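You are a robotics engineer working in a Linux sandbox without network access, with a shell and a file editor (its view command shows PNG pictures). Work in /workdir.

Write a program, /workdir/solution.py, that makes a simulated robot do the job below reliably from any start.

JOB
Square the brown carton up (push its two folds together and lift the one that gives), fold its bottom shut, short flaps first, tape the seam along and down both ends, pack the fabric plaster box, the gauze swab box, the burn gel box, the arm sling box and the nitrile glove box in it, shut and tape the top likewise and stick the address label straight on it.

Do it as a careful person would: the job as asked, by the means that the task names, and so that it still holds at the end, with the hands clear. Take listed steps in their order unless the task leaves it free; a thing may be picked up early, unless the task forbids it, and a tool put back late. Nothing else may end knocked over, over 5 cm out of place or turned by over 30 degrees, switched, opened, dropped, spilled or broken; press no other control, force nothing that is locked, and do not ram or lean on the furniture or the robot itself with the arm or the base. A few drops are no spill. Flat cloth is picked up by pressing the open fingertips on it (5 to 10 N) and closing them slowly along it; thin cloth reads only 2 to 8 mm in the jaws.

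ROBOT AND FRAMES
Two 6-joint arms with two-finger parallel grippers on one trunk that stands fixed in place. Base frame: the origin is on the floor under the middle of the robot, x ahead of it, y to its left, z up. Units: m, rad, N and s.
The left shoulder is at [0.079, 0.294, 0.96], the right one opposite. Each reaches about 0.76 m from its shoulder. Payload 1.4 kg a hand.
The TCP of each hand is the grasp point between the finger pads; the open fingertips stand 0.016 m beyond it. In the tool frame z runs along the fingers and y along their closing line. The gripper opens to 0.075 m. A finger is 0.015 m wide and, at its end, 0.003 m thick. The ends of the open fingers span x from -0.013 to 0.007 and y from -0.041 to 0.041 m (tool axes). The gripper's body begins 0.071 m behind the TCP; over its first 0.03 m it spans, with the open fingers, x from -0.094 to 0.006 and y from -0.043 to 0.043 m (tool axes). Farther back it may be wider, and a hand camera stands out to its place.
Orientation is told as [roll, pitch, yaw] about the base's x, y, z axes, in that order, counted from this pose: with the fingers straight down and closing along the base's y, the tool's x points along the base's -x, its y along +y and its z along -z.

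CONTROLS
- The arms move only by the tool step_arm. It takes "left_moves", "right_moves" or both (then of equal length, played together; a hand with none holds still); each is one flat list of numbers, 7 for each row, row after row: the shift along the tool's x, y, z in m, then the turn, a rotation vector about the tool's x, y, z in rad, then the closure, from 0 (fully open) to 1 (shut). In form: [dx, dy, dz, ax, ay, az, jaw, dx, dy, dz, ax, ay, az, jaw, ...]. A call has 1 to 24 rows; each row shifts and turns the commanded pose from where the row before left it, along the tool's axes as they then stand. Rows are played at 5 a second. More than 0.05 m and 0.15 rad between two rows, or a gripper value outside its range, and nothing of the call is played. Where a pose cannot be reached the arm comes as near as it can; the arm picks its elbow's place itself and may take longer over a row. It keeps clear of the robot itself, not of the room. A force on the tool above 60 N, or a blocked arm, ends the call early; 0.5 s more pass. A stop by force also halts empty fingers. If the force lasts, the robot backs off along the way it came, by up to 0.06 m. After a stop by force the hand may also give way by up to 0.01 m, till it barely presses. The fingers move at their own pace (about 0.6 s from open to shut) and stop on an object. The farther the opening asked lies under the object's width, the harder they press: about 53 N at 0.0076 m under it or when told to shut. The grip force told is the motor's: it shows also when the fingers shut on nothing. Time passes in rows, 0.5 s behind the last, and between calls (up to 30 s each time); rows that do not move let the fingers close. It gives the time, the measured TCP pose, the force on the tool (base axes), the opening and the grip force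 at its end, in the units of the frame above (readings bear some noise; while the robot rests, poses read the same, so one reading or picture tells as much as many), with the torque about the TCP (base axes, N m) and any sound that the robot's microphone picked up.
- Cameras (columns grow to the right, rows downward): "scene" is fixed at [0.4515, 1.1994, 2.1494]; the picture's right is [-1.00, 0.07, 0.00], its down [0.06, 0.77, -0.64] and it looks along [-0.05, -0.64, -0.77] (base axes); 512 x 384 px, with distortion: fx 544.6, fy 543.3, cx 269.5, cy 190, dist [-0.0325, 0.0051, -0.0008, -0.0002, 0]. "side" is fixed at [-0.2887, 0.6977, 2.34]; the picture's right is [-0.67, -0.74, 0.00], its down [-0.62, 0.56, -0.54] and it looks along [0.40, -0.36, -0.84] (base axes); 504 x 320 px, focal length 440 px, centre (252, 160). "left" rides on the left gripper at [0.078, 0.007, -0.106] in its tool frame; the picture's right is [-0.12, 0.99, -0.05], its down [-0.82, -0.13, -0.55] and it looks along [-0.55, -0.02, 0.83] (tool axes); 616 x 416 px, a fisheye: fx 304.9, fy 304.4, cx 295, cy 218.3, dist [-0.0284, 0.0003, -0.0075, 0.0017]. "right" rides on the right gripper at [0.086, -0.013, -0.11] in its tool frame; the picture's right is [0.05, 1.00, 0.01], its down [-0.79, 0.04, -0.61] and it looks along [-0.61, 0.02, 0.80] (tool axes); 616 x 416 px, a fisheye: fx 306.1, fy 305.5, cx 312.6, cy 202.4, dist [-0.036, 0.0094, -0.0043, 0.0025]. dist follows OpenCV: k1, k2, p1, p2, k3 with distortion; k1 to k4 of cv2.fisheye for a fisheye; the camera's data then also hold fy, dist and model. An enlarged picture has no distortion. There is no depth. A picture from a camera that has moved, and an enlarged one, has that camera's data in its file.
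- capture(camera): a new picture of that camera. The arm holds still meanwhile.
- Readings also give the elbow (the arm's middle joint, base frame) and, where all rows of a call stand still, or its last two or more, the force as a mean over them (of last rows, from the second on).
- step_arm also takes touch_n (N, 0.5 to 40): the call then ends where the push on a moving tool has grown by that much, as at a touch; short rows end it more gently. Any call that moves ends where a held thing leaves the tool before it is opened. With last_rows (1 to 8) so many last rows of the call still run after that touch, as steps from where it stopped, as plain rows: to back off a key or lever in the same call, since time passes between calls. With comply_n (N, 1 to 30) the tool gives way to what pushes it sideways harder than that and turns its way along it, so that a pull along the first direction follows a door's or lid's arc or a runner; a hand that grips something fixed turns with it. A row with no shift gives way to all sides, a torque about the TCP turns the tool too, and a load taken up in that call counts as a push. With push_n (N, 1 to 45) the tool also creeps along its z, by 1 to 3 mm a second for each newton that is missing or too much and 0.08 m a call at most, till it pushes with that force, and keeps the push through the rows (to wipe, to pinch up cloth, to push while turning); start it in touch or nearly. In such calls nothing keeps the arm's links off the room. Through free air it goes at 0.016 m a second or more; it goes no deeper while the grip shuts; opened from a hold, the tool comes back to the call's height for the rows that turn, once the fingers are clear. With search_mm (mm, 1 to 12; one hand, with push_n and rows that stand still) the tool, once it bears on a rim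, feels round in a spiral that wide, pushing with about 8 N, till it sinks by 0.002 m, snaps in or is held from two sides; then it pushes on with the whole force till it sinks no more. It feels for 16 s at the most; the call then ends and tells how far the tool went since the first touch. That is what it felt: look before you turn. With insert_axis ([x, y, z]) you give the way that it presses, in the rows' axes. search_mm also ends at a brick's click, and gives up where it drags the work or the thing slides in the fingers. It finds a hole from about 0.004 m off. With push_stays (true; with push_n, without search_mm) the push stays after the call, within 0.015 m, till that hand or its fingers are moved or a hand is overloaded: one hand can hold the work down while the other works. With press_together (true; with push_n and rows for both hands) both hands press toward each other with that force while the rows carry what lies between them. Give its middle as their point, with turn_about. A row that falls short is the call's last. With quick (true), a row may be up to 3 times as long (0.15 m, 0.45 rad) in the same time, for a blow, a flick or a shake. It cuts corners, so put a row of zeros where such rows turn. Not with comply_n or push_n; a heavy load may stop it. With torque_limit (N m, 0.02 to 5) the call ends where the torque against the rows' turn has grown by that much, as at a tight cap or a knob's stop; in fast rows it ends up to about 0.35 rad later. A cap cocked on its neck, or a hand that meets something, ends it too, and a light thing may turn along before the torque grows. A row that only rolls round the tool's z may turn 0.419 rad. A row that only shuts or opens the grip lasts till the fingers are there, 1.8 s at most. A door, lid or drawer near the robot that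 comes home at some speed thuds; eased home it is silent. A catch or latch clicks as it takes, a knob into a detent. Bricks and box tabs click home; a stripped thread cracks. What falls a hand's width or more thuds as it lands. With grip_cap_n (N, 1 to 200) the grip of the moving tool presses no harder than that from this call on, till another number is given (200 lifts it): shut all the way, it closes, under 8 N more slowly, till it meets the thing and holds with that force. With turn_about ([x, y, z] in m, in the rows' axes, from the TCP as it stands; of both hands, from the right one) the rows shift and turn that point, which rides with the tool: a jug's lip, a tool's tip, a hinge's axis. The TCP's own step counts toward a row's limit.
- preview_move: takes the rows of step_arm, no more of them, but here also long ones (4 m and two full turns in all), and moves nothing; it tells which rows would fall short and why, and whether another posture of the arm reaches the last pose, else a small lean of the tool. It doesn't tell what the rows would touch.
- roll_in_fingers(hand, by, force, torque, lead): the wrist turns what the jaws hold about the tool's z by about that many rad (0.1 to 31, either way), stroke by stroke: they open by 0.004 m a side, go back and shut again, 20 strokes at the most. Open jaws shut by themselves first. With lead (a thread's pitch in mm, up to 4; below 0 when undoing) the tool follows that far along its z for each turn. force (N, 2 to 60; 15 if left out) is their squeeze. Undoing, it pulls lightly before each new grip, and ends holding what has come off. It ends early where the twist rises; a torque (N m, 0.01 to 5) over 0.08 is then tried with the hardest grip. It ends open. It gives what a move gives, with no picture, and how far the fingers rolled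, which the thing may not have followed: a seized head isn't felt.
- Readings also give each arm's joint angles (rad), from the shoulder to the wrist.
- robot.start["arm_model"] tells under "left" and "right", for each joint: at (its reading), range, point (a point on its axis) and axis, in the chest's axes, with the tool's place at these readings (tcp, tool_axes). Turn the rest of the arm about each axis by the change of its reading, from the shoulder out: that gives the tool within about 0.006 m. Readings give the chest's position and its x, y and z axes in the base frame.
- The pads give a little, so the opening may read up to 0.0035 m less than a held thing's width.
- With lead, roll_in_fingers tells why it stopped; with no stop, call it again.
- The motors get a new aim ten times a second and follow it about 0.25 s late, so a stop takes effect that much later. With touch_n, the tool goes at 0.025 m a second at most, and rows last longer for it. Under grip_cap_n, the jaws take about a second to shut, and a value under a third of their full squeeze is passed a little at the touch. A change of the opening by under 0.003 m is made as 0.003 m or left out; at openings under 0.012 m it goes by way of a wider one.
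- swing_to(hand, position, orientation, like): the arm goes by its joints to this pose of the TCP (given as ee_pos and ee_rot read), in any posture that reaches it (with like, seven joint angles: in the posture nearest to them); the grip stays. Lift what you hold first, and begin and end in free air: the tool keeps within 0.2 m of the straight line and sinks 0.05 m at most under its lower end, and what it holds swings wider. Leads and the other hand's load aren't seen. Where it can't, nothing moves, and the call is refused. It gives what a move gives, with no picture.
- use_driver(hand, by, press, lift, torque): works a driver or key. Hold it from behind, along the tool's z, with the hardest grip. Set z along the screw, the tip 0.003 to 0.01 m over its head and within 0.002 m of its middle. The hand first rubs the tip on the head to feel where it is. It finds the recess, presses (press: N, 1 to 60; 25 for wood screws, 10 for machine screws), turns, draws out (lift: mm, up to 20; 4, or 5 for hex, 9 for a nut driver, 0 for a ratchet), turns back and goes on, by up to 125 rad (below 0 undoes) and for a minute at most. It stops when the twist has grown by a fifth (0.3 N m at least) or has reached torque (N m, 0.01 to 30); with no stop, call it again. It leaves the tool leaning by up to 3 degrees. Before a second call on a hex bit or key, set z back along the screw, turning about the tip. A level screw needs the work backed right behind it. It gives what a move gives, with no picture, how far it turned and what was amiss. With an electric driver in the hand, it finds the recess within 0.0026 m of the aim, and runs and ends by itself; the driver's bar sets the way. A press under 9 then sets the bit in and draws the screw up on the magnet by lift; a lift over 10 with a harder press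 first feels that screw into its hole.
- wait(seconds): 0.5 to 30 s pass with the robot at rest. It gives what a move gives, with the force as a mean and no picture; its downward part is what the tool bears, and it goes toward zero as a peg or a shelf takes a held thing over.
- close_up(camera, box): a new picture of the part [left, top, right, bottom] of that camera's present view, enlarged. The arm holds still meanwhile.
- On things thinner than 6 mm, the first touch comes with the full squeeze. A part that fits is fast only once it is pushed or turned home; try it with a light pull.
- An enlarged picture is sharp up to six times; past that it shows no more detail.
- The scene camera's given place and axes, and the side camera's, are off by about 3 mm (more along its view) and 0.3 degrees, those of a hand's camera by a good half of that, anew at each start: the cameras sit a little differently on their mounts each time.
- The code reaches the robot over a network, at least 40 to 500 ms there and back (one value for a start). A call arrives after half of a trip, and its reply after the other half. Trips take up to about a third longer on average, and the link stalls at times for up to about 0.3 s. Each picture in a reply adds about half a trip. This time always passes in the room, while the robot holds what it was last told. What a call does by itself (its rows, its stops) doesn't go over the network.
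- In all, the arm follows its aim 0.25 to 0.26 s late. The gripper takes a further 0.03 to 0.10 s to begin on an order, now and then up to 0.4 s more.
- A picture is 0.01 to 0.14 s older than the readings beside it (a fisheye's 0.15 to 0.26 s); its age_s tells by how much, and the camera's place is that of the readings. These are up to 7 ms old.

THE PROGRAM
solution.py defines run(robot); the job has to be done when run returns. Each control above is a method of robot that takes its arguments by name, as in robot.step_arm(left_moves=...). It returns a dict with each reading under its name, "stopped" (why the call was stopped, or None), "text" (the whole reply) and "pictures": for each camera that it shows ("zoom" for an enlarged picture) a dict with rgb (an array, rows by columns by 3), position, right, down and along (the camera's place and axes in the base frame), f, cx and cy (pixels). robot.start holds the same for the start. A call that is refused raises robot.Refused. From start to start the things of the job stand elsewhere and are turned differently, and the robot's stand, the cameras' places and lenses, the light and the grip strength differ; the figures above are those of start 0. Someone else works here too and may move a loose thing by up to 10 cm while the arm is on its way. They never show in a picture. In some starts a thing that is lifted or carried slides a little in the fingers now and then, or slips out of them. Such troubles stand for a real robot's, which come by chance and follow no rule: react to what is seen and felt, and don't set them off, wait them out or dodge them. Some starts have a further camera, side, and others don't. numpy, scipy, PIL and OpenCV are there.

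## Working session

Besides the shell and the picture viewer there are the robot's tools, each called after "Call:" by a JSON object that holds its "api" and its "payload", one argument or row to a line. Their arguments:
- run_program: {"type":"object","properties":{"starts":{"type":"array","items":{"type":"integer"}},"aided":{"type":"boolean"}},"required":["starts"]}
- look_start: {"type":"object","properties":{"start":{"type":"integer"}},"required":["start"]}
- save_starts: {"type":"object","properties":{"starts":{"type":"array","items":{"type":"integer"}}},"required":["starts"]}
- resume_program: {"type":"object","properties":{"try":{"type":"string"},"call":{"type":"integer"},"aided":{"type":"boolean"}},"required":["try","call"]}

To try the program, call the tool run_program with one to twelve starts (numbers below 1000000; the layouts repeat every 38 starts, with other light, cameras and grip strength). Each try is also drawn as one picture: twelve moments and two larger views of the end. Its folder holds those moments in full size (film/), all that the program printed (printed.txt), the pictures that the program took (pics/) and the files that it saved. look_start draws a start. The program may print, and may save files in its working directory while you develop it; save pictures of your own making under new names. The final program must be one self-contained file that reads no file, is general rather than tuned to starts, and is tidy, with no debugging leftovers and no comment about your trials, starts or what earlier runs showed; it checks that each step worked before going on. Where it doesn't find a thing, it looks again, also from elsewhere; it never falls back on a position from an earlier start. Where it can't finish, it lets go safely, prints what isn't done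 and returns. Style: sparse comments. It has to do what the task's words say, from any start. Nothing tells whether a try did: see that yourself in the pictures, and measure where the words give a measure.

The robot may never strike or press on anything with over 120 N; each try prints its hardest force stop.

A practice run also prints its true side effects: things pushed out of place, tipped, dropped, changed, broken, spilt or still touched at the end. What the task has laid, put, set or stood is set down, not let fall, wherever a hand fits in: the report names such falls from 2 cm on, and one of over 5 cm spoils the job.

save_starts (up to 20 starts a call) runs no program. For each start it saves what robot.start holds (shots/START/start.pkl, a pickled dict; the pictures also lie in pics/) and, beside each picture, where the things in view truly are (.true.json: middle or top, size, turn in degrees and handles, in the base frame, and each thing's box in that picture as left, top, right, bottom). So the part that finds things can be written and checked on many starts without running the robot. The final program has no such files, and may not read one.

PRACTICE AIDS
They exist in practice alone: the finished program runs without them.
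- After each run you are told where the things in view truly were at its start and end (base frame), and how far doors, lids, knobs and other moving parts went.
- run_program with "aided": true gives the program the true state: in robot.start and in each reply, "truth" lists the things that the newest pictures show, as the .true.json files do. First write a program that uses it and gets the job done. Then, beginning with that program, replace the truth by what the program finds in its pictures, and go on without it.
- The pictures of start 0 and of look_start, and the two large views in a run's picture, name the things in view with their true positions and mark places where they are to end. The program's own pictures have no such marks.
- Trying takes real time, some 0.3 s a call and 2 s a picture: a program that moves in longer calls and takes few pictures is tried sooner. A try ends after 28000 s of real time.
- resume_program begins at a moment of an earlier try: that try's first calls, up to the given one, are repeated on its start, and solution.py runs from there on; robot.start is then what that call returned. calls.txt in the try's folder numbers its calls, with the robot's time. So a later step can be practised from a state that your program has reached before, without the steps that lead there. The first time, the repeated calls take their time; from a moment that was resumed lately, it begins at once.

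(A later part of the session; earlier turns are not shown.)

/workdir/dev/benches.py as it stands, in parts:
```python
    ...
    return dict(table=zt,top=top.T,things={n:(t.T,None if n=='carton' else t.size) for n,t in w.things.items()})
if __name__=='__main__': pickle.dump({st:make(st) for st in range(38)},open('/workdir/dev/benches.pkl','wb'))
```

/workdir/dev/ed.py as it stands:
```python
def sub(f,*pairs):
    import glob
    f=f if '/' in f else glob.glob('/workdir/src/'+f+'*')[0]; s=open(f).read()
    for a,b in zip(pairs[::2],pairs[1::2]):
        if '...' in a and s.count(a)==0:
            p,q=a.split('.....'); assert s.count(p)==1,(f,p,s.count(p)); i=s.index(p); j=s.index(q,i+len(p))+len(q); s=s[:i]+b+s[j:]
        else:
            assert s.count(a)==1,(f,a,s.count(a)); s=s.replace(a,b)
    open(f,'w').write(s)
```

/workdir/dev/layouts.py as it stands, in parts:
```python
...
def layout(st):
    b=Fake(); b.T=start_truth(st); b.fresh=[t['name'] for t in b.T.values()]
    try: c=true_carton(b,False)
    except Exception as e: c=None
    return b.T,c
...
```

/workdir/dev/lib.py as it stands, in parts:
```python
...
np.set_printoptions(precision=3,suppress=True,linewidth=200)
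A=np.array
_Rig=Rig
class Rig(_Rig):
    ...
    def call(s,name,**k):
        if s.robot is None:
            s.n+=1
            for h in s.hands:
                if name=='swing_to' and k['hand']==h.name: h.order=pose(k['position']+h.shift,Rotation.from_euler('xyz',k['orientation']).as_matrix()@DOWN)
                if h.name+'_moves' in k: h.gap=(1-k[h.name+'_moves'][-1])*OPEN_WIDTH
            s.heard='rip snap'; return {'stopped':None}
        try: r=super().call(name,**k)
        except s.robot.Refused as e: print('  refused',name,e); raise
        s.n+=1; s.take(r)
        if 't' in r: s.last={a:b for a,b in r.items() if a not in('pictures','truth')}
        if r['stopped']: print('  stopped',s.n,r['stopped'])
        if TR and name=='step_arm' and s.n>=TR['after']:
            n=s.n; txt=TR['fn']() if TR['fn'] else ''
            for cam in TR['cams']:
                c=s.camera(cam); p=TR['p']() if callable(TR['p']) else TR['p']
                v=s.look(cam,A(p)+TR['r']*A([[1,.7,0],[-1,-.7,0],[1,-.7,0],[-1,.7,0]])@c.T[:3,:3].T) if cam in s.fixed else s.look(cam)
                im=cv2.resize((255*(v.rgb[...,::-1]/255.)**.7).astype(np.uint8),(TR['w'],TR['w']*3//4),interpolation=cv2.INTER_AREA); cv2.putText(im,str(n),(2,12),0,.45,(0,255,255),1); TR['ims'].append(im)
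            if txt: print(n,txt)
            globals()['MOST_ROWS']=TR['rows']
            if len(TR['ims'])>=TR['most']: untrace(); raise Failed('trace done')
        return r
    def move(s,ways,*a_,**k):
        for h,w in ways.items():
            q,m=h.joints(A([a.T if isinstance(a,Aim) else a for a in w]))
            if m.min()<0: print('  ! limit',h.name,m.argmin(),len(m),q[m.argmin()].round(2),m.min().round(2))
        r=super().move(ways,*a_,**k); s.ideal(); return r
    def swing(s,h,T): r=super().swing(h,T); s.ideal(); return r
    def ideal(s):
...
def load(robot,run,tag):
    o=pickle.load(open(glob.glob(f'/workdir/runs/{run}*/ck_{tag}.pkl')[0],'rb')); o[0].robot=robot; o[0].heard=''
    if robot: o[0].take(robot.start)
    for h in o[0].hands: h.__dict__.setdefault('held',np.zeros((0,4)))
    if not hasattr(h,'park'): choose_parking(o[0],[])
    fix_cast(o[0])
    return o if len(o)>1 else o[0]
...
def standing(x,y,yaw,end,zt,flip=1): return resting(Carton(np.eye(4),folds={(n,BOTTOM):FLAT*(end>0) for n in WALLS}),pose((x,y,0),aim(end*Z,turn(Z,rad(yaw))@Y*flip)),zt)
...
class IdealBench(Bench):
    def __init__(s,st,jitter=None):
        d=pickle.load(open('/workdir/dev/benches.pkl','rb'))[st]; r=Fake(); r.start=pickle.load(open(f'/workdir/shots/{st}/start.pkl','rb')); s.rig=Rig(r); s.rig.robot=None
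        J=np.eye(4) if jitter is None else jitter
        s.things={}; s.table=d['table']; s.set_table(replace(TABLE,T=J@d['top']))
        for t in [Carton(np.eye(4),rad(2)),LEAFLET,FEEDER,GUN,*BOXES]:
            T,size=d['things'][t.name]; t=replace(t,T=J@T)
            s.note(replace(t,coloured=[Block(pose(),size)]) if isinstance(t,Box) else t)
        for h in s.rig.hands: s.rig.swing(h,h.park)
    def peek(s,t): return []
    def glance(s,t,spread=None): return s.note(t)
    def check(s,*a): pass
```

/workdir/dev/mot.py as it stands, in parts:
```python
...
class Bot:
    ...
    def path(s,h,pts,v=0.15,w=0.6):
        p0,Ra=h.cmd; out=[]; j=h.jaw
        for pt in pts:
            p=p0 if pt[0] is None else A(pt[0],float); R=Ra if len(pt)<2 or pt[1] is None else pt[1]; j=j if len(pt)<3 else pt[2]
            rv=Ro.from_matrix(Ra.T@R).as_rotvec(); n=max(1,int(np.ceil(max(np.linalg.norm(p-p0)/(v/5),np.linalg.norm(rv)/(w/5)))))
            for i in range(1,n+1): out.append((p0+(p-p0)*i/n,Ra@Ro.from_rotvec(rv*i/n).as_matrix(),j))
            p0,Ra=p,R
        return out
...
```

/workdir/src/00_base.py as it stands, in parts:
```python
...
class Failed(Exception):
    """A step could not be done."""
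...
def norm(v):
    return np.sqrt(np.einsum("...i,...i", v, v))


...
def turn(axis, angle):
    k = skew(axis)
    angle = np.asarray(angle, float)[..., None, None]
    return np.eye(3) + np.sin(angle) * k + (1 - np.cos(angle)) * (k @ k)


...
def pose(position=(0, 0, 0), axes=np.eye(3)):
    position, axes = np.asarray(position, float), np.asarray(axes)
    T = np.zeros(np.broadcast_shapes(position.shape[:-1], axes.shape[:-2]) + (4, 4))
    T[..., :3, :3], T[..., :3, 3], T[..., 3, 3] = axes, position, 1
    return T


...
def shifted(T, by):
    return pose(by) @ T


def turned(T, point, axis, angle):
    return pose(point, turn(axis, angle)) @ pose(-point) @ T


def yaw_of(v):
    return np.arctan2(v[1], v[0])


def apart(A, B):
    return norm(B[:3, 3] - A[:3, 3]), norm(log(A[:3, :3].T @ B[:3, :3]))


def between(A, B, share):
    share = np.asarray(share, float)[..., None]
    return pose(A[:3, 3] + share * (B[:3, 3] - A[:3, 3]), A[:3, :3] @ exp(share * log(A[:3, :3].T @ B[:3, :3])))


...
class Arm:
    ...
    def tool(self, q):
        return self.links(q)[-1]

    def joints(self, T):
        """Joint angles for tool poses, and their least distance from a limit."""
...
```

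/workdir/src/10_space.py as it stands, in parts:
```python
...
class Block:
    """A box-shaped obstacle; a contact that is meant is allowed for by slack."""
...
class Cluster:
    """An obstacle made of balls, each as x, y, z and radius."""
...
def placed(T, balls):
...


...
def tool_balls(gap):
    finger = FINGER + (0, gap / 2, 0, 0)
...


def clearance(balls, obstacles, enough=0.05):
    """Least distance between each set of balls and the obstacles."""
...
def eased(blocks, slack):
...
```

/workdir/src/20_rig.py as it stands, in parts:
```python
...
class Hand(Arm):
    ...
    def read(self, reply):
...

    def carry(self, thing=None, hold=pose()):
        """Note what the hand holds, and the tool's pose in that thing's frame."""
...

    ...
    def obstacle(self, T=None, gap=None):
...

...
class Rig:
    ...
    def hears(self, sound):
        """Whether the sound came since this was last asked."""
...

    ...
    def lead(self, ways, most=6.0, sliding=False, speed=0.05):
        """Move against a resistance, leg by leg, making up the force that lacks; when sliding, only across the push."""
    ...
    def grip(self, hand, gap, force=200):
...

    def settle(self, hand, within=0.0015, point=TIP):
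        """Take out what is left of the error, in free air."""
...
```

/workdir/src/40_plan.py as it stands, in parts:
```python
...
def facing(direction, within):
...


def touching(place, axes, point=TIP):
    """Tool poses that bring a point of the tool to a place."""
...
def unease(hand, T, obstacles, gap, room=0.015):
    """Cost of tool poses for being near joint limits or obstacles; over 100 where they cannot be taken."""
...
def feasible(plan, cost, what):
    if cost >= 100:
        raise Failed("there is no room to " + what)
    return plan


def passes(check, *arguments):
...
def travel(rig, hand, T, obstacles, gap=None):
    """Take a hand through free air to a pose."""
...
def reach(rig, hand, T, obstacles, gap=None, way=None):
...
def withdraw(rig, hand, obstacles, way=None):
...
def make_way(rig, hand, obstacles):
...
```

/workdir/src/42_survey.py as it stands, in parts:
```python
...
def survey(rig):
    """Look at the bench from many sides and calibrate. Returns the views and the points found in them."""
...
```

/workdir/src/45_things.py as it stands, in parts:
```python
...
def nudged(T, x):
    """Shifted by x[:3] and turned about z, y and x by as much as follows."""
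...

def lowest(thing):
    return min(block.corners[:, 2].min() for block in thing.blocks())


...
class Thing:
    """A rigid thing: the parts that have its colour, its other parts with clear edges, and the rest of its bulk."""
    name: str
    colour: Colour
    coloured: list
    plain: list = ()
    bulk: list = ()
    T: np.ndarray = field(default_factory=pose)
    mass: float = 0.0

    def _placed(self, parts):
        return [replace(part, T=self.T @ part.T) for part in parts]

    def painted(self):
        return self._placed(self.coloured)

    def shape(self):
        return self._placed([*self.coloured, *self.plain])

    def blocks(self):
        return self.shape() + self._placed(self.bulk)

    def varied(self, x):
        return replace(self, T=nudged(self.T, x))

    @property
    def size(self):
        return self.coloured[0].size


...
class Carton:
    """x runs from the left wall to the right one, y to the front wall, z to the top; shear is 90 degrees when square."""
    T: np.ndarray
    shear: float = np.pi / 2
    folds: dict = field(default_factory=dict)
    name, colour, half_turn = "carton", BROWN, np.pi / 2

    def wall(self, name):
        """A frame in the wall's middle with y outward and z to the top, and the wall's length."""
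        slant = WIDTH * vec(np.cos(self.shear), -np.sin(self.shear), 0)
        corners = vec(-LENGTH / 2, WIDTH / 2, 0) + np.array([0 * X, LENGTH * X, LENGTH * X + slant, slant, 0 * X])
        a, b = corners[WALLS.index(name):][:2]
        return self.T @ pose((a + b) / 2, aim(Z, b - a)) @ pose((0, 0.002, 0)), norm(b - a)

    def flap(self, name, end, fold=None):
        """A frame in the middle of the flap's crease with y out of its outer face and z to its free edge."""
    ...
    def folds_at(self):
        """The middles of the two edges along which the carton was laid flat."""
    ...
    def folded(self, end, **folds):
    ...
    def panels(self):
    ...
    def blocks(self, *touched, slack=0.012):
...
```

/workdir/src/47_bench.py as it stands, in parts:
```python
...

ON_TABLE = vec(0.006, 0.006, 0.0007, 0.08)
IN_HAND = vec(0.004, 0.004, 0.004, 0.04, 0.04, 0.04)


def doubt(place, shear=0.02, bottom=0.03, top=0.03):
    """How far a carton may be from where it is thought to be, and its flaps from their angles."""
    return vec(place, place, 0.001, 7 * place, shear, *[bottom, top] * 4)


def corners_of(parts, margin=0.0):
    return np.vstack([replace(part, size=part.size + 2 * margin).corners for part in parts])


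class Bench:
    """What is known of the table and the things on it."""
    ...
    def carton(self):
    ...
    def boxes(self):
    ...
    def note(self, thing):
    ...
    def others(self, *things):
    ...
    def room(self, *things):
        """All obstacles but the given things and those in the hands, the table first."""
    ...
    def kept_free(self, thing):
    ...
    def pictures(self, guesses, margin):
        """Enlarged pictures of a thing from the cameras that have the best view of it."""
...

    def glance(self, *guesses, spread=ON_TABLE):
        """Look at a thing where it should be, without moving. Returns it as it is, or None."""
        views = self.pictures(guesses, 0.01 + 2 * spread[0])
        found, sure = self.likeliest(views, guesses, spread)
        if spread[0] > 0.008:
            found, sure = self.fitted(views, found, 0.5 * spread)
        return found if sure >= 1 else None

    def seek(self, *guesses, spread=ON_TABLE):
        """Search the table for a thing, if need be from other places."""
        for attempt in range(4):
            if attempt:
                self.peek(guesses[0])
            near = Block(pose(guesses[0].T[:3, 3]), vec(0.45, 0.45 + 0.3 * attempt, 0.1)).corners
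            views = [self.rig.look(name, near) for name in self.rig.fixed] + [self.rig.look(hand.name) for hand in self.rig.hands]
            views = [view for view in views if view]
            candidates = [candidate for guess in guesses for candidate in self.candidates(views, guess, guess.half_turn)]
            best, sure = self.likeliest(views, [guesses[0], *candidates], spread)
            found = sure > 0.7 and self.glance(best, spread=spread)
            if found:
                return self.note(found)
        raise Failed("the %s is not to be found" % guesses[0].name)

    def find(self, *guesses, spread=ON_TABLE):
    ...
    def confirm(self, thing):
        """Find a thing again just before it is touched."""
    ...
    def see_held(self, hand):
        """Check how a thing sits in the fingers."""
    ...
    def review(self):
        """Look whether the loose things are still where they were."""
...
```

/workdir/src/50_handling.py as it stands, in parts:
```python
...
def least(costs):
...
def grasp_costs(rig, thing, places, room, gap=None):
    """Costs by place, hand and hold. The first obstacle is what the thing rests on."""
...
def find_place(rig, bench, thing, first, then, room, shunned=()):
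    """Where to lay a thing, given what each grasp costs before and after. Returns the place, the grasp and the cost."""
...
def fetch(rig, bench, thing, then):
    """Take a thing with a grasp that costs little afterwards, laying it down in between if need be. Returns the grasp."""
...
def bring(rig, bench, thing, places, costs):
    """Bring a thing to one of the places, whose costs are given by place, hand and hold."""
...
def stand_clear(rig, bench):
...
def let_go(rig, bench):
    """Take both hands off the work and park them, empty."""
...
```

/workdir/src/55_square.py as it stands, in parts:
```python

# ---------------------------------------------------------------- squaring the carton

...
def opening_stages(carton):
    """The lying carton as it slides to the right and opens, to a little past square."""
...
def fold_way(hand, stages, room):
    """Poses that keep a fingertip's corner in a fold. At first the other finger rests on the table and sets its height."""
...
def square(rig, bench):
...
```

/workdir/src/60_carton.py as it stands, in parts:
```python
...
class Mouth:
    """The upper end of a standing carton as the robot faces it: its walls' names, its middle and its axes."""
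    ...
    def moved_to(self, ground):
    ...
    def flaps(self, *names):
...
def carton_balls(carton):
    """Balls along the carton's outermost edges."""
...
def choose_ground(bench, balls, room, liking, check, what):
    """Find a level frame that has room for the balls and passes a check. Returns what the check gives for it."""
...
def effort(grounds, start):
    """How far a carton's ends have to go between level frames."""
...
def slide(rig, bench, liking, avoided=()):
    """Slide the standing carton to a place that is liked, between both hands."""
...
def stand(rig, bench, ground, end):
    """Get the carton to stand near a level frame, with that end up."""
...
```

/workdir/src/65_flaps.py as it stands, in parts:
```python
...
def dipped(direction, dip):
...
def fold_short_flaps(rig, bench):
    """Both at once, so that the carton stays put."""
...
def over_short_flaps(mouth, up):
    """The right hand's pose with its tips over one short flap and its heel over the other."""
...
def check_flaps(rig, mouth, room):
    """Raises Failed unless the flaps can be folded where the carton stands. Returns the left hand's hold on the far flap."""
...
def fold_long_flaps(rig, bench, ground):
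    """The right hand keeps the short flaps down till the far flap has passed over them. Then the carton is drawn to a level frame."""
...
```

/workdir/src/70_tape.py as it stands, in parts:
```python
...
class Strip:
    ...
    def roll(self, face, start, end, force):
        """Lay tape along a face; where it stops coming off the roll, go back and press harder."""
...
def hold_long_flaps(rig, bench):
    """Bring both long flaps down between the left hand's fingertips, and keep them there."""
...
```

```bash
cd /workdir && python3 - <<'E'
import sys; sys.path.insert(0,'/workdir/dev'); from ed import sub
sub('00','class Moved(Failed):','''class NoRoom(Failed):
    """No plan was found."""


class Moved(Failed):''')
sub('40','raise Failed("there is no room to " + what)','raise NoRoom("there is no room to " + what)',"    except Failed:\n        return False","    except NoRoom:\n        return False")
sub('60','raise Failed("there is no room to " + what)','raise NoRoom("there is no room to " + what)',"        except Failed:","        except NoRoom:")
sub('65',"Raises Failed unless","Raises NoRoom unless")
sub('47',"self.packed = rig, {}, [], [], []","self.packed = rig, {}, [], [], {}")
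sub('70','''GUN_BALLS = np.vstack.....class Strip:''','''

def gun_at(mouth, along, up, slant):
    """The gun's pose for a place of its roller."""
    return pose(mouth.place(along, 0, up), aim(-mouth.out, dipped(-mouth.along, FLAT - slant))) @ pose(-ROLLER)


def on_face(face, place, lift=0.0):
    """The roller's place and the gun's slant on one of the three faces, so far along the tape from the middle of the top."""
    lift += ROLLER_RADIUS
    along, up = ((-HALF - lift, place + HALF), (place, lift), (HALF + lift, HALF - place))[face]
    return along, up, np.interp(place, (-0.07, 0.09), (FIRST_SLANT, LAST_SLANT))


def gun_stations(mouth):
    """Poses of the gun along its run: three while the left hand holds the flaps, then one, then three while it braces the carton."""
    return np.array([gun_at(mouth, *station) for station in (
        on_face(0, -HALF - TAB, 0.04), on_face(1, 0.012 - HALF), on_face(1, -0.04), on_face(1, HALF - 0.011),
        on_face(2, HALF - 0.016, 0.005), on_face(2, HALF + TAB), (HALF + 0.016, -TAB, CUT_SLANT))])


def with_gun(rig, stations, hold):
    return [Cluster(np.vstack([rig.right.obstacle(T @ hold, GUN.size[1]).balls, placed(T, GUN.balls())])) for T in stations]


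def taping_costs(rig, mouth, room):
    costs = grasp_costs(rig, GUN, gun_stations(mouth), room + [rig.left.obstacle(rig.left.tool(ASIDE))], GUN.size[1]).max(axis=0)
    holds = GUN.holds()[0]
    costs[0] = costs[:, (holds[:, 0, 0] < 0.9) | (holds[:, 0, 2] < -0.2)] = 1e4
    return costs


def flap_holding_axes(mouth):
    return aim(dipped(-mouth.along, 1.05), mouth.along)


def bracing_pose(rig, mouth, hold, room):
    """Where the left hand can press the carton on the table, out of the way of the gun."""
    spots, axes = np.array(list(product((0, 0.03, 0.06), (0.02, 0.04, 0.06)))), facing(-Z, 1.2)
    T = np.vstack([touching(mouth.place(*spot, 0.002), axes) for spot in spots])[::3]
    obstacles = room + TRUNK + with_gun(rig, gun_stations(mouth)[3:], hold) + mouth.carton.blocks(*mouth.flaps())
    cost = unease(rig.left, T, obstacles, 0, 0.025) + np.repeat(12 * norm(spots), len(axes))[::3] + T[:, 2, 2]
    return feasible(T[cost.argmin()], cost.min(), "hold the carton"), cost.min()


def check_taping(rig, mouth, room):
    costs = taping_costs(rig, mouth, room)[1]
    hold = feasible(GUN.holds()[0][costs.argmin()], costs.min(), "tape the carton")
    holding = touching(mouth.place(0.04), flap_holding_axes(mouth))
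    feasible(None, unease(rig.left, holding[None], room + with_gun(rig, gun_stations(mouth)[:3], hold), 0.05)[0], "hold the flaps")
    feasible(None, 30 * bracing_pose(rig, mouth, hold, room)[1], "hold the carton with ease")


class Strip:''',
'''    def __init__(self, rig, mouth, hold):.....    def hover(self''','''    def __init__(self, rig, mouth):
        self.rig, self.hand, self.mouth = rig, rig.right, mouth
        self.roller = at(inv(self.hand.hold), ROLLER)
        self.normals = (-mouth.along, Z, mouth.along)
        self.off, self.extra = np.zeros(3), np.zeros(3)

    def aim(self, along, up, slant, push=0.0):
        return Aim(shifted(gun_at(self.mouth, along, up, slant), self.off) @ self.hand.hold, 0, self.extra + push, self.roller)

    def on(self, face, place, force=0.0, lift=0.0):
        return self.aim(*on_face(face, place, lift), -force * self.normals[face])

    def hover(self''',
'''        if self.rig.go(self.hand, self.on(face, place, force), speed=0.03, spin=0.3):
            raise Failed("the tape gun was blocked")
''','''        self.rig.go(self.hand, self.on(face, place, force), speed=0.03, spin=0.3)
''',
'''        return False


def hold_long''','''        return False

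    def cut(self):
        """Tip the gun on to its blade with a light touch, so that the roller lays no more, and press till the tape parts."""
        steps = [(slant, 1.5) for slant in np.linspace(LAST_SLANT, CUT_SLANT, 4)] + [(CUT_SLANT - 0.03 * k, 3 + 1.5 * k) for k in range(6)]
        for slant, force in steps:
            self.rig.go(self.hand, self.aim(HALF + ROLLER_RADIUS, -TAB, slant, -force * self.mouth.along), speed=0.03, spin=0.3)
            parted = self.rig.hears("snap")
            if parted:
                break
        self.hover(self.aim(HALF + 0.03, -0.045, slant), self.aim(HALF + 0.035, -0.03, rad(45)))
        return parted


def hold_long''',"@ aim(dipped(-mouth.along, 1.05), mouth.along)\n        aims","@ flap_holding_axes(mouth)\n        aims",
'''bench.room("red tape gun") + mouth.carton.blocks(), OPEN_WIDTH, way=Z).....    let_go_of_top(rig, bench, Z + mouth.out)
''','''bench.room(), OPEN_WIDTH, way=Z)
    bench.confirm(mouth.carton)
    rig.lead({left: aims}, 4, True)
    shut = mouth.folded(FLAT, FLAT, FLAT)
    return Mouth(bench.note(bench.glance(shut, spread=mouth.doubt(0.005, 0.02)) or shut))


def brace(rig, bench):
    T, _ = bracing_pose(rig, Mouth(bench.carton), rig.right.hold, bench.room(Carton))
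    reach(rig, rig.left, shifted(T, 0.008 * Z), bench.room(), 0, way=Z)
    rig.lead({rig.left: [Aim(T, 0, -force * Z) for force in (6, 12, 18)]}, 4, True)


def let_go_of_top(rig, bench, way):
    rig.go(rig.left, rig.left.goal.T)
    withdraw(rig, rig.left, bench.room() + [rig.right.obstacle()], way=way)
    travel(rig, rig.left, rig.left.tool(ASIDE), bench.room())


def tape_seam(rig, bench):
    costs = taping_costs(rig, Mouth(bench.carton), bench.room(Carton, GUN))
    fetch(rig, bench, GUN, feasible(costs, costs.min(), "tape the carton"))
    travel(rig, rig.right, gun_stations(Mouth(bench.carton))[0] @ rig.right.hold, bench.room())
    rig.settle(rig.right, 0.002)
    bench.see_held(rig.right)
    mouth = hold_long_flaps(rig, bench)
    strip = Strip(rig, mouth)
    strip.hover(strip.on(0, -HALF - TAB, lift=0.004))
    laid = [strip.roll(0, -HALF - TAB, -HALF - 0.008, 5)]
    strip.hover(strip.aim(-HALF - 0.014, 0.008, FIRST_SLANT), strip.aim(-HALF - 0.006, 0.017, FIRST_SLANT),
                strip.on(1, 0.012 - HALF, lift=0.004))
    laid.append(strip.roll(1, 0.012 - HALF, -0.04, 6))
    let_go_of_top(rig, bench, Z + mouth.along)
    laid.append(strip.roll(1, -0.04, HALF - 0.011, 7))
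    brace(rig, bench)
    strip.hover(strip.on(1, HALF - 0.011, lift=0.004), strip.aim(HALF + 0.008, 0.016, LAST_SLANT),
                strip.aim(HALF + 0.017, 0.006, LAST_SLANT), strip.on(2, HALF + 0.01, lift=0.004))
    laid += [strip.roll(2, HALF + 0.01, HALF + TAB, 5), strip.cut()]
    let_go_of_top(rig, bench, Z + mouth.out)
    withdraw(rig, rig.right, bench.room(), way=Z + 0.3 * mouth.along)
    lay(rig, bench, rig.right, bench.gun.T)
    if not all(laid):
        raise Failed("the tape did not take all along the seam")
''')
E
cat > src/75_pack.py <<'E'


# ---------------------------------------------------------------- packing

FLOOR = -0.0965
QUARTERS, ON_TOP = list(product((-1, 1), repeat=2)), (0, 0)


def packing_costs(rig, box, mouth, slot, packed):
    """A box's places and their costs: in a quarter of the carton's floor, or across the middle on top of the packed boxes."""
    along, out = slot
    up = FLOOR + box.size[2] / 2 + (0 if along else max(other.size[2] for other in packed))
    place = mouth.place(along * (box.size[0] / 2 + 0.009), out * 0.032, up)
    if along:
        places = np.array([pose(place + 0.024 * lean * Z, turn(Z, yaw) @ turn(mouth.along, -out * lean) @ aim(Z, mouth.along))
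                           for lean, yaw in product((0.15, 0.3), (0, -0.15, 0.15))])
    else:
        places = np.array([pose(place + off * mouth.out, aim(Z, mouth.out)) for off in (0, -0.022, 0.022)])
    floor = Block(pose(mouth.place(up=FLOOR - 0.01)), vec(0.3, 0.3, 0.02))
    walls = eased([block for key, block in mouth.carton.panels().items() if key[1] != BOTTOM], 0.004)
    costs = grasp_costs(rig, box, places, [floor, *walls, *eased([other.shape()[0] for other in packed], 0.015)], box.size[1] + 0.006)
    return places, costs + 20 * (1 - places[:, 2, 2, None, None])


def pack_one(rig, bench):
    """Pack the box that goes in most easily; the widest ones come last."""
    mouth, plans = Mouth(bench.find(bench.carton)), []
    for box in bench.boxes:
        first = grasp_costs(rig, box, box.T, bench.room(box))
        for slot in [slot for slot in QUARTERS if slot not in bench.packed] or [ON_TOP]:
            places, costs = packing_costs(rig, box, mouth, slot, bench.packed.values())
            plans.append((np.min(np.minimum(first, HANDY) + costs) + 20 * (first.min() > 100) + 100 * box.size[1], box, slot, places, costs))
    _, box, slot, places, costs = min(plans, key=lambda plan: plan[0])
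    bring(rig, bench, box, places, costs)
    bench.packed[slot] = bench.things.pop(box.name)
E
cat > src/80_label.py <<'E'


# ---------------------------------------------------------------- the label

LABEL_PITCH = 0.25


def label_over(place, hold, up, back=0.0):
    """The tool's pose that holds the label over its place, far end down."""
    return shifted(turned(place @ hold, at(place, hold[:3, 3]), place[:3, 1], LABEL_PITCH), up * Z - back * place[:3, 0])


def pressing_pose(hand, bench, spots, obstacles=()):
    """One pose for shut fingertips that suits all the spots on the carton's top."""
    mouth, axes = Mouth(bench.carton), facing(-Z, 0.9)
    around = [*bench.room(Carton), *TRUNK, *mouth.carton.blocks(*mouth.flaps()), *obstacles]
    cost = sum(unease(hand, touching(spot, axes), around, 0) for spot in spots) + 3 * axes[:, 2, 2]
    return feasible(axes[cost.argmin()], cost.min(), "press the label on")


def plan_label(rig, bench):
    """The hand, its hold and the label's place: lengthwise in the middle of a long flap."""
    mouth, feeder = Mouth(bench.carton), bench.things[FEEDER.name]
    places = [pose(mouth.place(0, out), aim(Z, way * mouth.along)) for out, way in product((-0.039, 0.039), (-1, 1))]
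    over = np.array([label_over(place, pose(-0.045 * X), 0.012) @ pose(0.045 * X) for place in places])
    costs = grasp_costs(rig, LABEL, over, bench.room(), 0.008)
    costs += grasp_costs(rig, LABEL, feeder.T, bench.room(FEEDER) + eased(feeder.blocks()[1:], 0.008))
    k, hand, hold = feasible(least(costs), costs.min(), "take the label")
    return rig.hands[hand], LABEL.holds()[0][hold], places[k]


def take_label(rig, bench, hand, hold):
    feeder = bench.things[FEEDER.name]
    make_way(rig, rig.other(hand), bench.room())
    travel(rig, hand, shifted(feeder.T @ hold @ pose(-0.05 * Z), 0.06 * Z), bench.room(), LABEL.opening)
    T = bench.confirm(feeder).T
    rig.go(hand, T @ hold @ pose(-0.04 * Z), T @ hold, speed=0.05)
    rig.settle(hand, 0.001)
    rig.grip(hand, 0)
    hand.carry(replace(LABEL, T=T), inv(T) @ hand.T)
    rig.go(hand, shifted(T @ hold, 0.012 * Z - 0.015 * T[:3, 0]), speed=0.02)
    rig.go(hand, *[shifted(T @ hold, up * Z - back * T[:3, 0]) for up, back in ((0.04, 0.06), (0.08, 0.07))], speed=0.03)


def stick_label(rig, bench):
    bench.find(bench.carton)
    hand, hold, place = plan_label(rig, bench)
    other, own = rig.other(hand), inv(bench.carton.T) @ place
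    take_label(rig, bench, hand, hold)
    travel(rig, hand, label_over(place, hand.hold, 0.08, -0.017), bench.room())
    place, hold = bench.find(bench.carton).T @ own, hand.hold
    rig.go(hand, label_over(place, hold, 0.06, -0.017), speed=0.04)
    rig.settle(hand)
    rig.go(hand, *[label_over(place, hold, *step) for step in ((0.05, -0.017), (0.03, -0.006), (0.012, -0.001))], speed=0.02)
    hand.carry()
    spot = at(place, 0.02 * X)
    T = touching(spot, pressing_pose(other, bench, [spot], [hand.obstacle()]))
    reach(rig, other, shifted(T, 0.015 * Z), bench.room(), 0, way=Z)
    rig.go(other, Aim(T, 0, -6 * Z), speed=0.03, rest=2)
    rig.grip(hand, 0.008)
    rig.go(hand, label_over(place, hold, 0.012, 0.015), label_over(place, hold, 0.015, 0.04), speed=0.02)
    withdraw(rig, hand, bench.room(), way=Z - place[:3, 0])
    rig.go(other, T, shifted(T, 0.015 * Z), speed=0.04)
    make_way(rig, hand, bench.room())
    bench.label = own


def press_label(rig, bench):
    """Dab the label down all over; wiping would drag the carton along."""
    place = bench.carton.T @ bench.label
    spots = at(place, [(x, y, 0) for x, y in ((0, 0), (-0.032, 0), (-0.036, 0.02), (-0.036, -0.02), (0.036, -0.02), (0.036, 0.02))])
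    hand = min(rig.hands, key=lambda hand: norm(hand.base - place[:3, 3]))
    make_way(rig, rig.other(hand), bench.room())
    poses = touching(spots, pressing_pose(hand, bench, spots[2:]))
    reach(rig, hand, shifted(poses[0], 0.015 * Z), bench.room(), 0, way=Z)
    for T in poses:
        rig.go(hand, shifted(T, 0.012 * Z), T, *[Aim(T, 0, -9 * Z)] * 3, T, shifted(T, 0.012 * Z), speed=0.04)
    withdraw(rig, hand, bench.room(), way=Z)
    stand_clear(rig, bench)
    place = bench.find(bench.carton).T @ bench.label
    label = bench.glance(replace(LABEL, T=shifted(place, 0.0015 * Z)))
    if not label or apart(label.T, place)[1] > rad(6):
        raise Failed("the label is not seen to lie straight on the carton")
E
cat > src/85_layout.py <<'E'


# ---------------------------------------------------------------- sharing out the table

def crowded(grounds, zone, things):
    """For each level frame, how many of the things lie in a zone that is built over it."""
    return sum(clearance(placed(inv(grounds) @ thing.T, thing.balls()), [zone]) < 0.004 for thing in things)


class Layout:
    """Where the carton is to stand for each piece of work, and where the gun lies meanwhile."""

    def __init__(self, rig, bench):
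        self.rig, self.bench, self.home = rig, bench, None
        self.fixed = bench.room(Carton, GUN, *BOXES)
        self.folding, self.taping = {}, {}
        bench.zones = []
        for end in (BOTTOM, TOP):
            mouth = Mouth(standing(Carton(pose()).folded(BOTTOM, **dict.fromkeys(WALLS, FLAT * (end == TOP))), pose(), end))
            self.taping[end] = self.place_taping(Mouth(mouth.folded(FLAT, FLAT, FLAT)))
            self.folding[end] = self.place_folding(mouth, self.taping[end])
        self.keep_squaring_free()
        self.rest = self.place_gun()

    def place(self, balls, liking, check, reach):
        zone = Block(pose(), 2 * vec(HALF_WIDTH + 0.025, HALF + reach, 0.06))
        middle = self.bench.carton.folds_at().mean(axis=0)
        ground = choose_ground(self.bench, balls, self.fixed, lambda grounds: liking(grounds) + 8 * np.abs(grounds[:, 1, 3] - middle[1])
                               + crowded(grounds, zone, self.bench.boxes), check, "work on the carton")
        self.bench.zones.append((Carton.name, replace(zone, T=ground)))
        return ground

    def place_taping(self, mouth):
        left, right = self.rig.hands
        stations = gun_stations(mouth)

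        def liking(grounds):
            T = grounds[:, None] @ stations @ GUN.holds()[0][0]
            holding = unease(left, grounds @ touching(mouth.place(0.03, 0.01, 0.05), flap_holding_axes(mouth)), [], None)
            on_gun = crowded(grounds, Block(pose(), 2 * vec(HALF_WIDTH, HALF, 0.1)), [self.bench.gun]) * (mouth.end == TOP)
            yaw_lacks = rad(35) + 3 * (grounds[:, 1, 3] + 0.05) - np.arcsin(grounds[:, 1, 0])
            return (unease(right, T, [], None).max(axis=1) + unease(right, T[:, 5], TRUNK, 0.02, 0.03) + 2 * holding
                    + 3 * on_gun + 8 * np.maximum(yaw_lacks, 0))

        def check(ground):
            check_taping(self.rig, Mouth(mouth.moved_to(ground)), self.fixed)
            return ground

        balls = np.vstack([carton_balls(mouth.carton), *placed(stations[[0, 5]], GUN.balls())])
        return self.place(balls, liking, check, 0.08 if mouth.end == TOP else 0.025)

    def place_folding(self, mouth, taping):
        errors = np.array([nudged(pose(), error) for error in ((0, 0, 0, 0), (0.012, 0.012, 0, -0.1), (0.012, -0.012, 0, 0.1))])

        def liking(grounds):
            holding = unease(self.rig.right, grounds[:, None] @ errors @ over_short_flaps(mouth, 0.02), [], None)
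            return holding[:, 0] + np.minimum(holding[:, 1:], 4).sum(axis=1) + 15 * effort(grounds, taping)

        def check(ground):
            hold = check_flaps(self.rig, Mouth(mouth.moved_to(ground)), self.fixed)
            drag = between(ground, taping, (0.5, 1)) @ inv(ground) @ hold
            return feasible(ground, unease(self.rig.left, drag, self.fixed + TRUNK, CARD).max(), "draw the carton along")

        return self.place(carton_balls(mouth.carton), liking, check, 0.035)

    def keep_squaring_free(self):
        stages = opening_stages(self.bench.carton)
        zones = eased(self.bench.carton.blocks(), -0.01)
        for hand in self.rig.hands:
            plans = [fold_way(hand, stages, room) for room in (self.bench.room(Carton, GUN), self.fixed)]
            way, gap, _ = plans[0] if plans[0][2] < plans[1][2] + 1.5 else plans[1]
            balls = np.vstack(placed(np.array(way), tool_balls(gap)))
            zones.append(Cluster(balls[balls[:, 2] - balls[:, 3] < self.bench.table + 0.065] + (0, 0, 0, 0.008)))
        self.bench.zones += [("squaring", zone) for zone in zones]

    def place_gun(self):
        rig, bench, gun = self.rig, self.bench, self.bench.gun
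        loose = [box for box in bench.boxes if grasp_costs(rig, box, box.T, bench.room(box)).min() < 100]
        first = grasp_costs(rig, gun, gun.T, bench.room(GUN, Carton))
        then = np.full(first.shape, 1e4)
        then[1, 0] = 0
        place, _, cost = find_place(rig, bench, gun, first, then, bench.room(GUN, *loose) + bench.kept_free(gun), loose)
        feasible(None, cost, "turn the tape gun round")
        bench.zones += [(GUN.name, block) for block in eased(replace(gun, T=place).blocks(), -0.012)]
        bench.zones.append((GUN.name, Block(place @ pose((-0.05, -0.017, 0)), vec(0.08, 0.11, 0.05))))
        return place

    def make_room(self):
        """Move the boxes that are in the way, as far as they can be moved now."""
        rig, bench = self.rig, self.bench
        mouth = Mouth(standing(Carton(pose()).folded(BOTTOM, **dict.fromkeys(WALLS, FLAT)), self.folding[TOP], TOP))
        for _, name in product(range(2), [box.name for box in bench.boxes]):
            box = bench.things[name]
            if clearance(placed(box.T[None], box.balls()), bench.kept_free(box))[0] < 0.004:
                then = np.min([packing_costs(rig, box, mouth, slot, [])[1].min(axis=0) for slot in QUARTERS], axis=0)
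                passes(put_aside, rig, bench, box, np.minimum(then, then.min() + 5))

    def ready_gun(self):
        """Lay the gun out of the way, turned so that it can be taken for taping."""
        rig, bench = self.rig, self.bench
        costs = grasp_costs(rig, GUN, self.rest, bench.room(GUN))
        hand = rig.hands[fetch(rig, bench, GUN, feasible(costs, costs.min(), "lay down the tape gun"))[0]]
        if self.home is None:
            self.home = hand.thing.T
        lay(rig, bench, hand, self.rest)

    def return_gun(self):
        rig, bench = self.rig, self.bench
        offs = np.array(list(product((0, -0.014, 0.014), (0, -0.014, 0.014), (0,), (0, -0.2, 0.2))))
        places = np.array([nudged(self.home, off) for off in offs])
        bench.zones = []
        for _ in range(3):
            costs = grasp_costs(rig, GUN, places, bench.room(GUN)) + norm(offs * (100, 100, 0, 7))[:, None, None]
            costs[clearance(placed(places, GUN.balls()), bench.others(GUN)) < 0.008] = 1e4
            if costs.min() < 100:
                return bring(rig, bench, GUN, places, costs)
            start = Mouth(bench.find(bench.carton)).ground()
            home = eased(replace(GUN, T=self.home).blocks(), -0.01) + [Block(self.home @ pose(-0.1 * X), vec(0.2, 0.13, 0.2))]
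            slide(rig, bench, lambda grounds: 25 * effort(grounds, start), home)
        raise Failed("the tape gun's place is not free")
E
cat > src/90_run.py <<'E'


# ---------------------------------------------------------------- the job

def steps_of(rig, bench, layout):
    """The job's steps, each with its words."""
    def square_up():
        square(rig, bench)
        bench.zones = [(user, zone) for user, zone in bench.zones if user != "squaring"]

    def shutting(end, word):
        return [("fold the %s's short flaps" % word, lambda: (stand(rig, bench, layout.folding[end], end), fold_short_flaps(rig, bench))),
                ("fold the %s's long flaps" % word, lambda: fold_long_flaps(rig, bench, layout.taping[end])),
                ("tape the " + word, lambda: tape_seam(rig, bench))]

    return [("make room", layout.make_room), ("lay the tape gun ready", layout.ready_gun), ("make room", layout.make_room),
            ("square the carton", square_up), ("make room", layout.make_room),
            ("stand the carton up", lambda: stand(rig, bench, layout.folding[BOTTOM], BOTTOM)), *shutting(BOTTOM, "bottom"),
            ("make room", layout.make_room), ("turn the carton over", lambda: stand(rig, bench, layout.folding[TOP], TOP)),
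            *[("pack the boxes", lambda: pack_one(rig, bench))] * len(BOXES), *shutting(TOP, "top"),
            ("stick the label on", lambda: stick_label(rig, bench)), ("press the label down", lambda: press_label(rig, bench)),
            ("put the tape gun back", layout.return_gun)]


def persist(rig, bench, step):
    """Do a step; after a mishap let go, look at the table again and try anew."""
    mishaps = 0
    while True:
        try:
            if mishaps:
                bench.find(bench.carton, spread=doubt(0.014, 0.1, 0.1, 0.1))
                bench.review()
            return step()
        except Failed as trouble:
            mishaps += 0.5 if isinstance(trouble, Moved) else 1
            print("trouble:", trouble)
            let_go(rig, bench)
            if mishaps >= 3:
                raise


def run(robot):
    rig, undone = Rig(robot), ["the whole job"]
    try:
        bench = Bench(rig, *survey(rig))
        steps = steps_of(rig, bench, Layout(rig, bench))
        undone = [words for words, _ in steps]
        for _, step in steps:
            persist(rig, bench, step)
            undone.pop(0)
        print("The job is done.")
    except (Failed, robot.Refused) as trouble:
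        print("Stopped, because %s. Not done: %s." % (trouble, ", ".join(dict.fromkeys(undone))))
E
python3 - <<'E'
import sys; sys.path.insert(0,'/workdir/dev'); from ed import sub
s=open('/workdir/src/47_bench.py').read()
s=s.replace("spread=ON_TABLE):","spread=None):").replace("        views = self.pictures(guesses, 0.01","        spread = guesses[0].spread if spread is None else spread\n        views = self.pictures(guesses, 0.01").replace("        for attempt in range(4):\n            if attempt:","        spread = guesses[0].spread if spread is None else spread\n        for attempt in range(4):\n            if attempt:")
a=s.index("ON_TABLE = "); b=s.index("def corners_of"); s=s[:a]+"IN_HAND = vec(0.004, 0.004, 0.004, 0.04, 0.04, 0.04)\n\n\n"+s[b:]
open('/workdir/src/47_bench.py','w').write(s)
sub('45',"    mass: float = 0.0\n","    mass: float = 0.0\n    spread = vec(0.006, 0.006, 0.0007, 0.08)\n",'name, colour, half_turn = "carton", BROWN, np.pi / 2','name, colour, half_turn, spread = "carton", BROWN, np.pi / 2, doubt(0.006)',
"def lowest(thing):",'''def doubt(place, shear=0.02, bottom=0.03, top=0.03):
    """How far a carton may be from where it is thought to be, and its flaps from their angles."""
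    return vec(place, place, 0.001, 7 * place, shear, *[bottom, top] * 4)


def lowest(thing):''')
sub('/workdir/dev/lib.py',"s.things={}; s.table","s.things={}; s.zones=[]; s.packed={}; s.table","    def glance(s,t,spread=None): return s.note(t)\n    def check(s,*a): pass","    def glance(s,t,*a,spread=None): return t\n    def seek(s,t,*a,spread=None): return s.note(t)\n    def review(s): pass",
"                if h.name+'_moves' in k: h.gap=(1-k[h.name+'_moves'][-1])*OPEN_WIDTH\n","                if h.name+'_moves' in k: h.gap=max((1-k[h.name+'_moves'][-1])*OPEN_WIDTH,h.thing.size[1] if isinstance(h.thing,(Box,Gun)) else 0)\n",
"    def swing(s,h,T):","""    def grip(s,h,gap,force=200):
        g=super().grip(h,gap,force); f=sys._getframe(1)
        return g if s.robot else CARD if f.f_code.co_name=='pinch_card' else f.f_locals['thing'].size[1] if f.f_code.co_name=='take' else g
    def swing(s,h,T):""",
"print('  ! limit',h.name,m.argmin(),len(m),q[m.argmin()].round(2),m.min().round(2))","NOTES.append('limit %s %s J%d %.2f'%(h.name[0],callers(),np.minimum(q-LOW,HIGH-q)[m.argmin()].argmin()+1,m.min()))","if m.min()<0:","if m.min()<-0.005:",
"A=np.array\n","""A=np.array; NOTES=[]
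def callers(f=None):
    f=f or sys._getframe(1); out=[]
    while f:
        if '/src/' in f.f_code.co_filename and '20_' not in f.f_code.co_filename and '90_' not in f.f_code.co_filename: out.append('%s:%d'%(f.f_code.co_name,f.f_lineno))
        f=f.f_back
    return '<'.join(out[:3])
def where(e):
    import traceback; return '<'.join('%s:%d'%(t.name,t.lineno) for t in traceback.extract_tb(e.__traceback__)[::-1] if '/src/' in t.filename and t.name not in('feasible','move','go','<lambda>'))
""")
E
cat > dev/t_dry.py <<'E'
from lib import *
def g(T): return '%d,%d,%d'%(*(T[:2,3]*100).round(),round(np.degrees(yaw_of(T[:,0]))))
def dry(st,upto=99,J=None):
    w=IdealBench(st,J); b=w.rig; t0=time.time(); NOTES.clear(); out=''; words='layout'; lay_=None
    try:
        lay_=Layout(b,w); out=' '.join(g(T) for T in (lay_.folding[-1],lay_.taping[-1],lay_.folding[1],lay_.taping[1],lay_.rest))+' (%ds)'%(time.time()-t0)
        for k,(words,step) in enumerate(steps_of(b,w,lay_)[:upto]):
            pickle.dump((b,w,lay_,k),open(f'/tmp/dry_{st}.pkl','wb')); step()
        res='OK'
    except Failed as e: res='FAIL %s: %s @%s'%(words,str(e).replace('there is no room to ','NR '),where(e))
    print(st,out,res,b.n,'%ds'%(time.time()-t0),*sorted(set(NOTES))[:5],flush=True)
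if __name__=='__main__':
    from multiprocessing import Pool
    with Pool(2) as p: p.starmap(dry,[(st,int(sys.argv[2]) if len(sys.argv)>2 else 99) for st in eval(sys.argv[1])],1)
E
cd dev; export OMP_NUM_THREADS=1 OPENBLAS_NUM_THREADS=1; time python3 t_dry.py '[30,6]'
```

```text
multiprocessing.pool.RemoteTraceback: 
"""
Traceback (most recent call last):
  File "/workdir/dev/t_dry.py", line 6, in dry
    lay_=Layout(b,w); out=' '.join(g(T) for T in (lay_.folding[-1],lay_.taping[-1],lay_.folding[1],lay_.taping[1],lay_.rest))+' (%ds)'%(time.time()-t0)
  File "/workdir/src/85_layout.py", line 19, in __init__
    mouth = Mouth(standing(Carton(pose()).folded(BOTTOM, **dict.fromkeys(WALLS, FLAT * (end == TOP))), pose(), end))
                  ~~~~~~~~^^^^^^^^^^^^^^^^^^^^^^^^^^^^^^^^^^^^^^^^^^^^^^^^^^^^^^^^^^^^^^^^^^^^^^^^^^^^^^^^^^^^^^^^^
TypeError: standing() missing 2 required positional arguments: 'end' and 'zt'
"""

The above exception was the direct cause of the following exception:

Traceback (most recent call last):
  File "/workdir/dev/t_dry.py", line 14, in <module>
    with Pool(2) as p: p.starmap(dry,[(st,int(sys.argv[2]) if len(sys.argv)>2 else 99) for st in eval(sys.argv[1])],1)
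                       ~~~~~~~~~^^^^^^^^^^^^^^^^^^^^^^^^^^^^^^^^^^^^^^^^^^^^^^^^^^^^^^^^^^^^^^^^^^^^^^^^^^^^^^^^^^^^^^
TypeError: standing() missing 2 required positional arguments: 'end' and 'zt'

real	0m0.967s
user	0m0.781s
sys	0m0.131s
```

```bash
cd /workdir/dev; cat >> lib.py <<'E'
def gs(T): return '%d,%d,%d'%(*(T[:2,3]*100).round(),round(np.degrees(yaw_of(T[:,0]))))
_choose=choose_ground; TRIED=[]
def choose_ground(bench,balls,room,liking,check,what):
    TRIED.clear()
    def chk(g):
        try: return check(g)
        except NoRoom as e: TRIED.append((gs(g),where(e).split('<')[0])); raise
    return _choose(bench,balls,room,liking,chk,what)
def tried():
    d={}
    for g,w in TRIED: d.setdefault(w,[]).append(g)
    return ' '.join('%s x%d [%s]'%(w,len(v),' '.join(v[:3])) for w,v in d.items())
E
cat > t.py <<'E'
from lib import *
import lib
b,w,lay_,k=pickle.load(open('/tmp/dry_6.pkl','rb'))
_b=best_way; n=[0]
def bw(h,st,*a,**k):
    n[0]+=1
    if n[0]<8: print(h.name,[(len(T),round(unease(h,T,o,0).min()) if len(T) else 0) for T,o in st])
    return _b(h,st,*a,**k)
lib.best_way=bw
try: steps_of(b,w,lay_)[k][1]()
except Failed: print(tried())
E
./py t.py
```

```text
left [(0, 0), (0, 0), (0, 0), (0, 0), (0, 0), (0, 0)]
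left [(0, 0), (0, 0), (0, 0), (0, 0), (0, 0), (0, 0)]
left [(0, 0), (0, 0), (0, 0), (0, 0), (0, 0), (0, 0)]
left [(0, 0), (0, 0), (0, 0), (0, 0), (0, 0), (0, 0)]
left [(0, 0), (0, 0), (0, 0), (0, 0), (0, 0), (0, 0)]
left [(0, 0), (0, 0), (0, 0), (0, 0), (0, 0), (0, 0)]
left [(0, 0), (0, 0), (0, 0), (0, 0), (0, 0), (0, 0)]
clasp_way:95 x60 [41,-8,30 41,-9,15 41,-6,45]
```

```bash
cd /workdir/dev; cat > t.py <<'E'
from lib import *
b,w,lay_,k=pickle.load(open('/tmp/dry_6.pkl','rb')); m=Mouth(w.carton); L,R=b.hands
def n(hand,stage,spot):
    name=m.left if hand is L else m.right; wall=stage.panels()[name]; push=-wall.T[:3,1]
    axes = LEVEL_AXES[LEVEL_AXES[:, :, 2] @ push > 0.4]
    corners = np.where(axes.mT @ push > 0, (0.007, 0.003, 0.016), (-0.008, -0.003, 0.016))
    T = touching(at(wall.T, CARD / 2 * Y) + stage.T[:3, :3] @ spot, axes, corners)
    a=hand.joints(T)[1]>.05; c=hand.joints(shifted(T, -0.015 * push))[1] > 0.03; d=clearance(placed(T, tool_balls(0)), [wall])
    return a.sum(),(a&c).sum(),(d>-.0005).sum(),(a&(d>-.0005)).sum(),(a&c&(d>-.0005)).sum()
for out in (-.055,-.03,0):
  for up in (0,.04): print(out,up,A([n(h,w.carton,(out*m.out+up*Z)@w.carton.T[:3,:3]) for h in b.hands]).tolist())
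for z in (.82,.86,.9,.94):
    print(z,[[round(r,2) for r in np.arange(.1,.8,.01) if L.joints(pose(L.base*(1,1,0)+(r,0,z),turn(Y,FLAT+d))@pose(WRIST_TO_TCP))[1]>.05][:1] for d in (0,.18,.3,.5)])
E
./py t.py
```

```text
-0.055 0 [[320, 309, 0, 0, 0], [146, 129, 816, 140, 123]]
-0.055 0.04 [[456, 418, 0, 0, 0], [154, 146, 818, 146, 138]]
-0.03 0 [[306, 298, 845, 183, 175], [158, 150, 780, 138, 130]]
-0.03 0.04 [[444, 407, 867, 280, 263], [178, 163, 791, 163, 148]]
0 0 [[287, 279, 1245, 196, 189], [181, 175, 752, 152, 146]]
0 0.04 [[440, 400, 1283, 366, 330], [195, 189, 769, 170, 164]]
0.82 [[np.float64(0.42)], [np.float64(0.37)], [np.float64(0.33)], [np.float64(0.27)]]
0.86 [[np.float64(0.4)], [np.float64(0.34)], [np.float64(0.3)], [np.float64(0.24)]]
0.9 [[np.float64(0.37)], [np.float64(0.3)], [np.float64(0.26)], [np.float64(0.19)]]
0.94 [[np.float64(0.33)], [np.float64(0.24)], [np.float64(0.19)], [np.float64(0.19)]]
```

```bash
cd /workdir/dev; python3 - <<'E'
from ed import sub
sub('60',"touching(at(wall.T, CARD / 2 * Y) + stage.T[:3, :3] @ spot, axes, corners)","touching(at(wall.T, (stage.T[:3, :3] @ spot) @ wall.T[:3, :3] * (1, 0, 1) + CARD / 2 * Y), axes, corners)")
sub('/workdir/dev/t_dry.py',"where(e))\n","where(e))+(' '+tried())*('choose_ground' in where(e))\n")
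E
time ./py t_dry.py '[30,6,35,3]'
```

```text
6 41,-3,25 41,-3,40 41,-8,30 41,-8,30 47,-42,75 (7s) FAIL stick the label on: NR take the label @plan_label:28<stick_label:47 501 48s limit r take:49<fetch:101<tape_seam:148 J4 -0.01
35  FAIL layout: NR turn the tape gun round @place_gun:83<__init__:23 2 4s
30 36,-8,30 36,-8,50 38,-11,25 40,-11,25 39,-47,45 (7s) OK 541 63s
3 43,-16,10 41,-13,45 41,-16,10 41,-16,25 37,-55,30 (8s) FAIL stick the label on: the right arm finds no free way @travel:135<make_way:174<stick_label:64 541 65s
real	2m0.171s
user	2m55.255s
sys	0m5.953s
```

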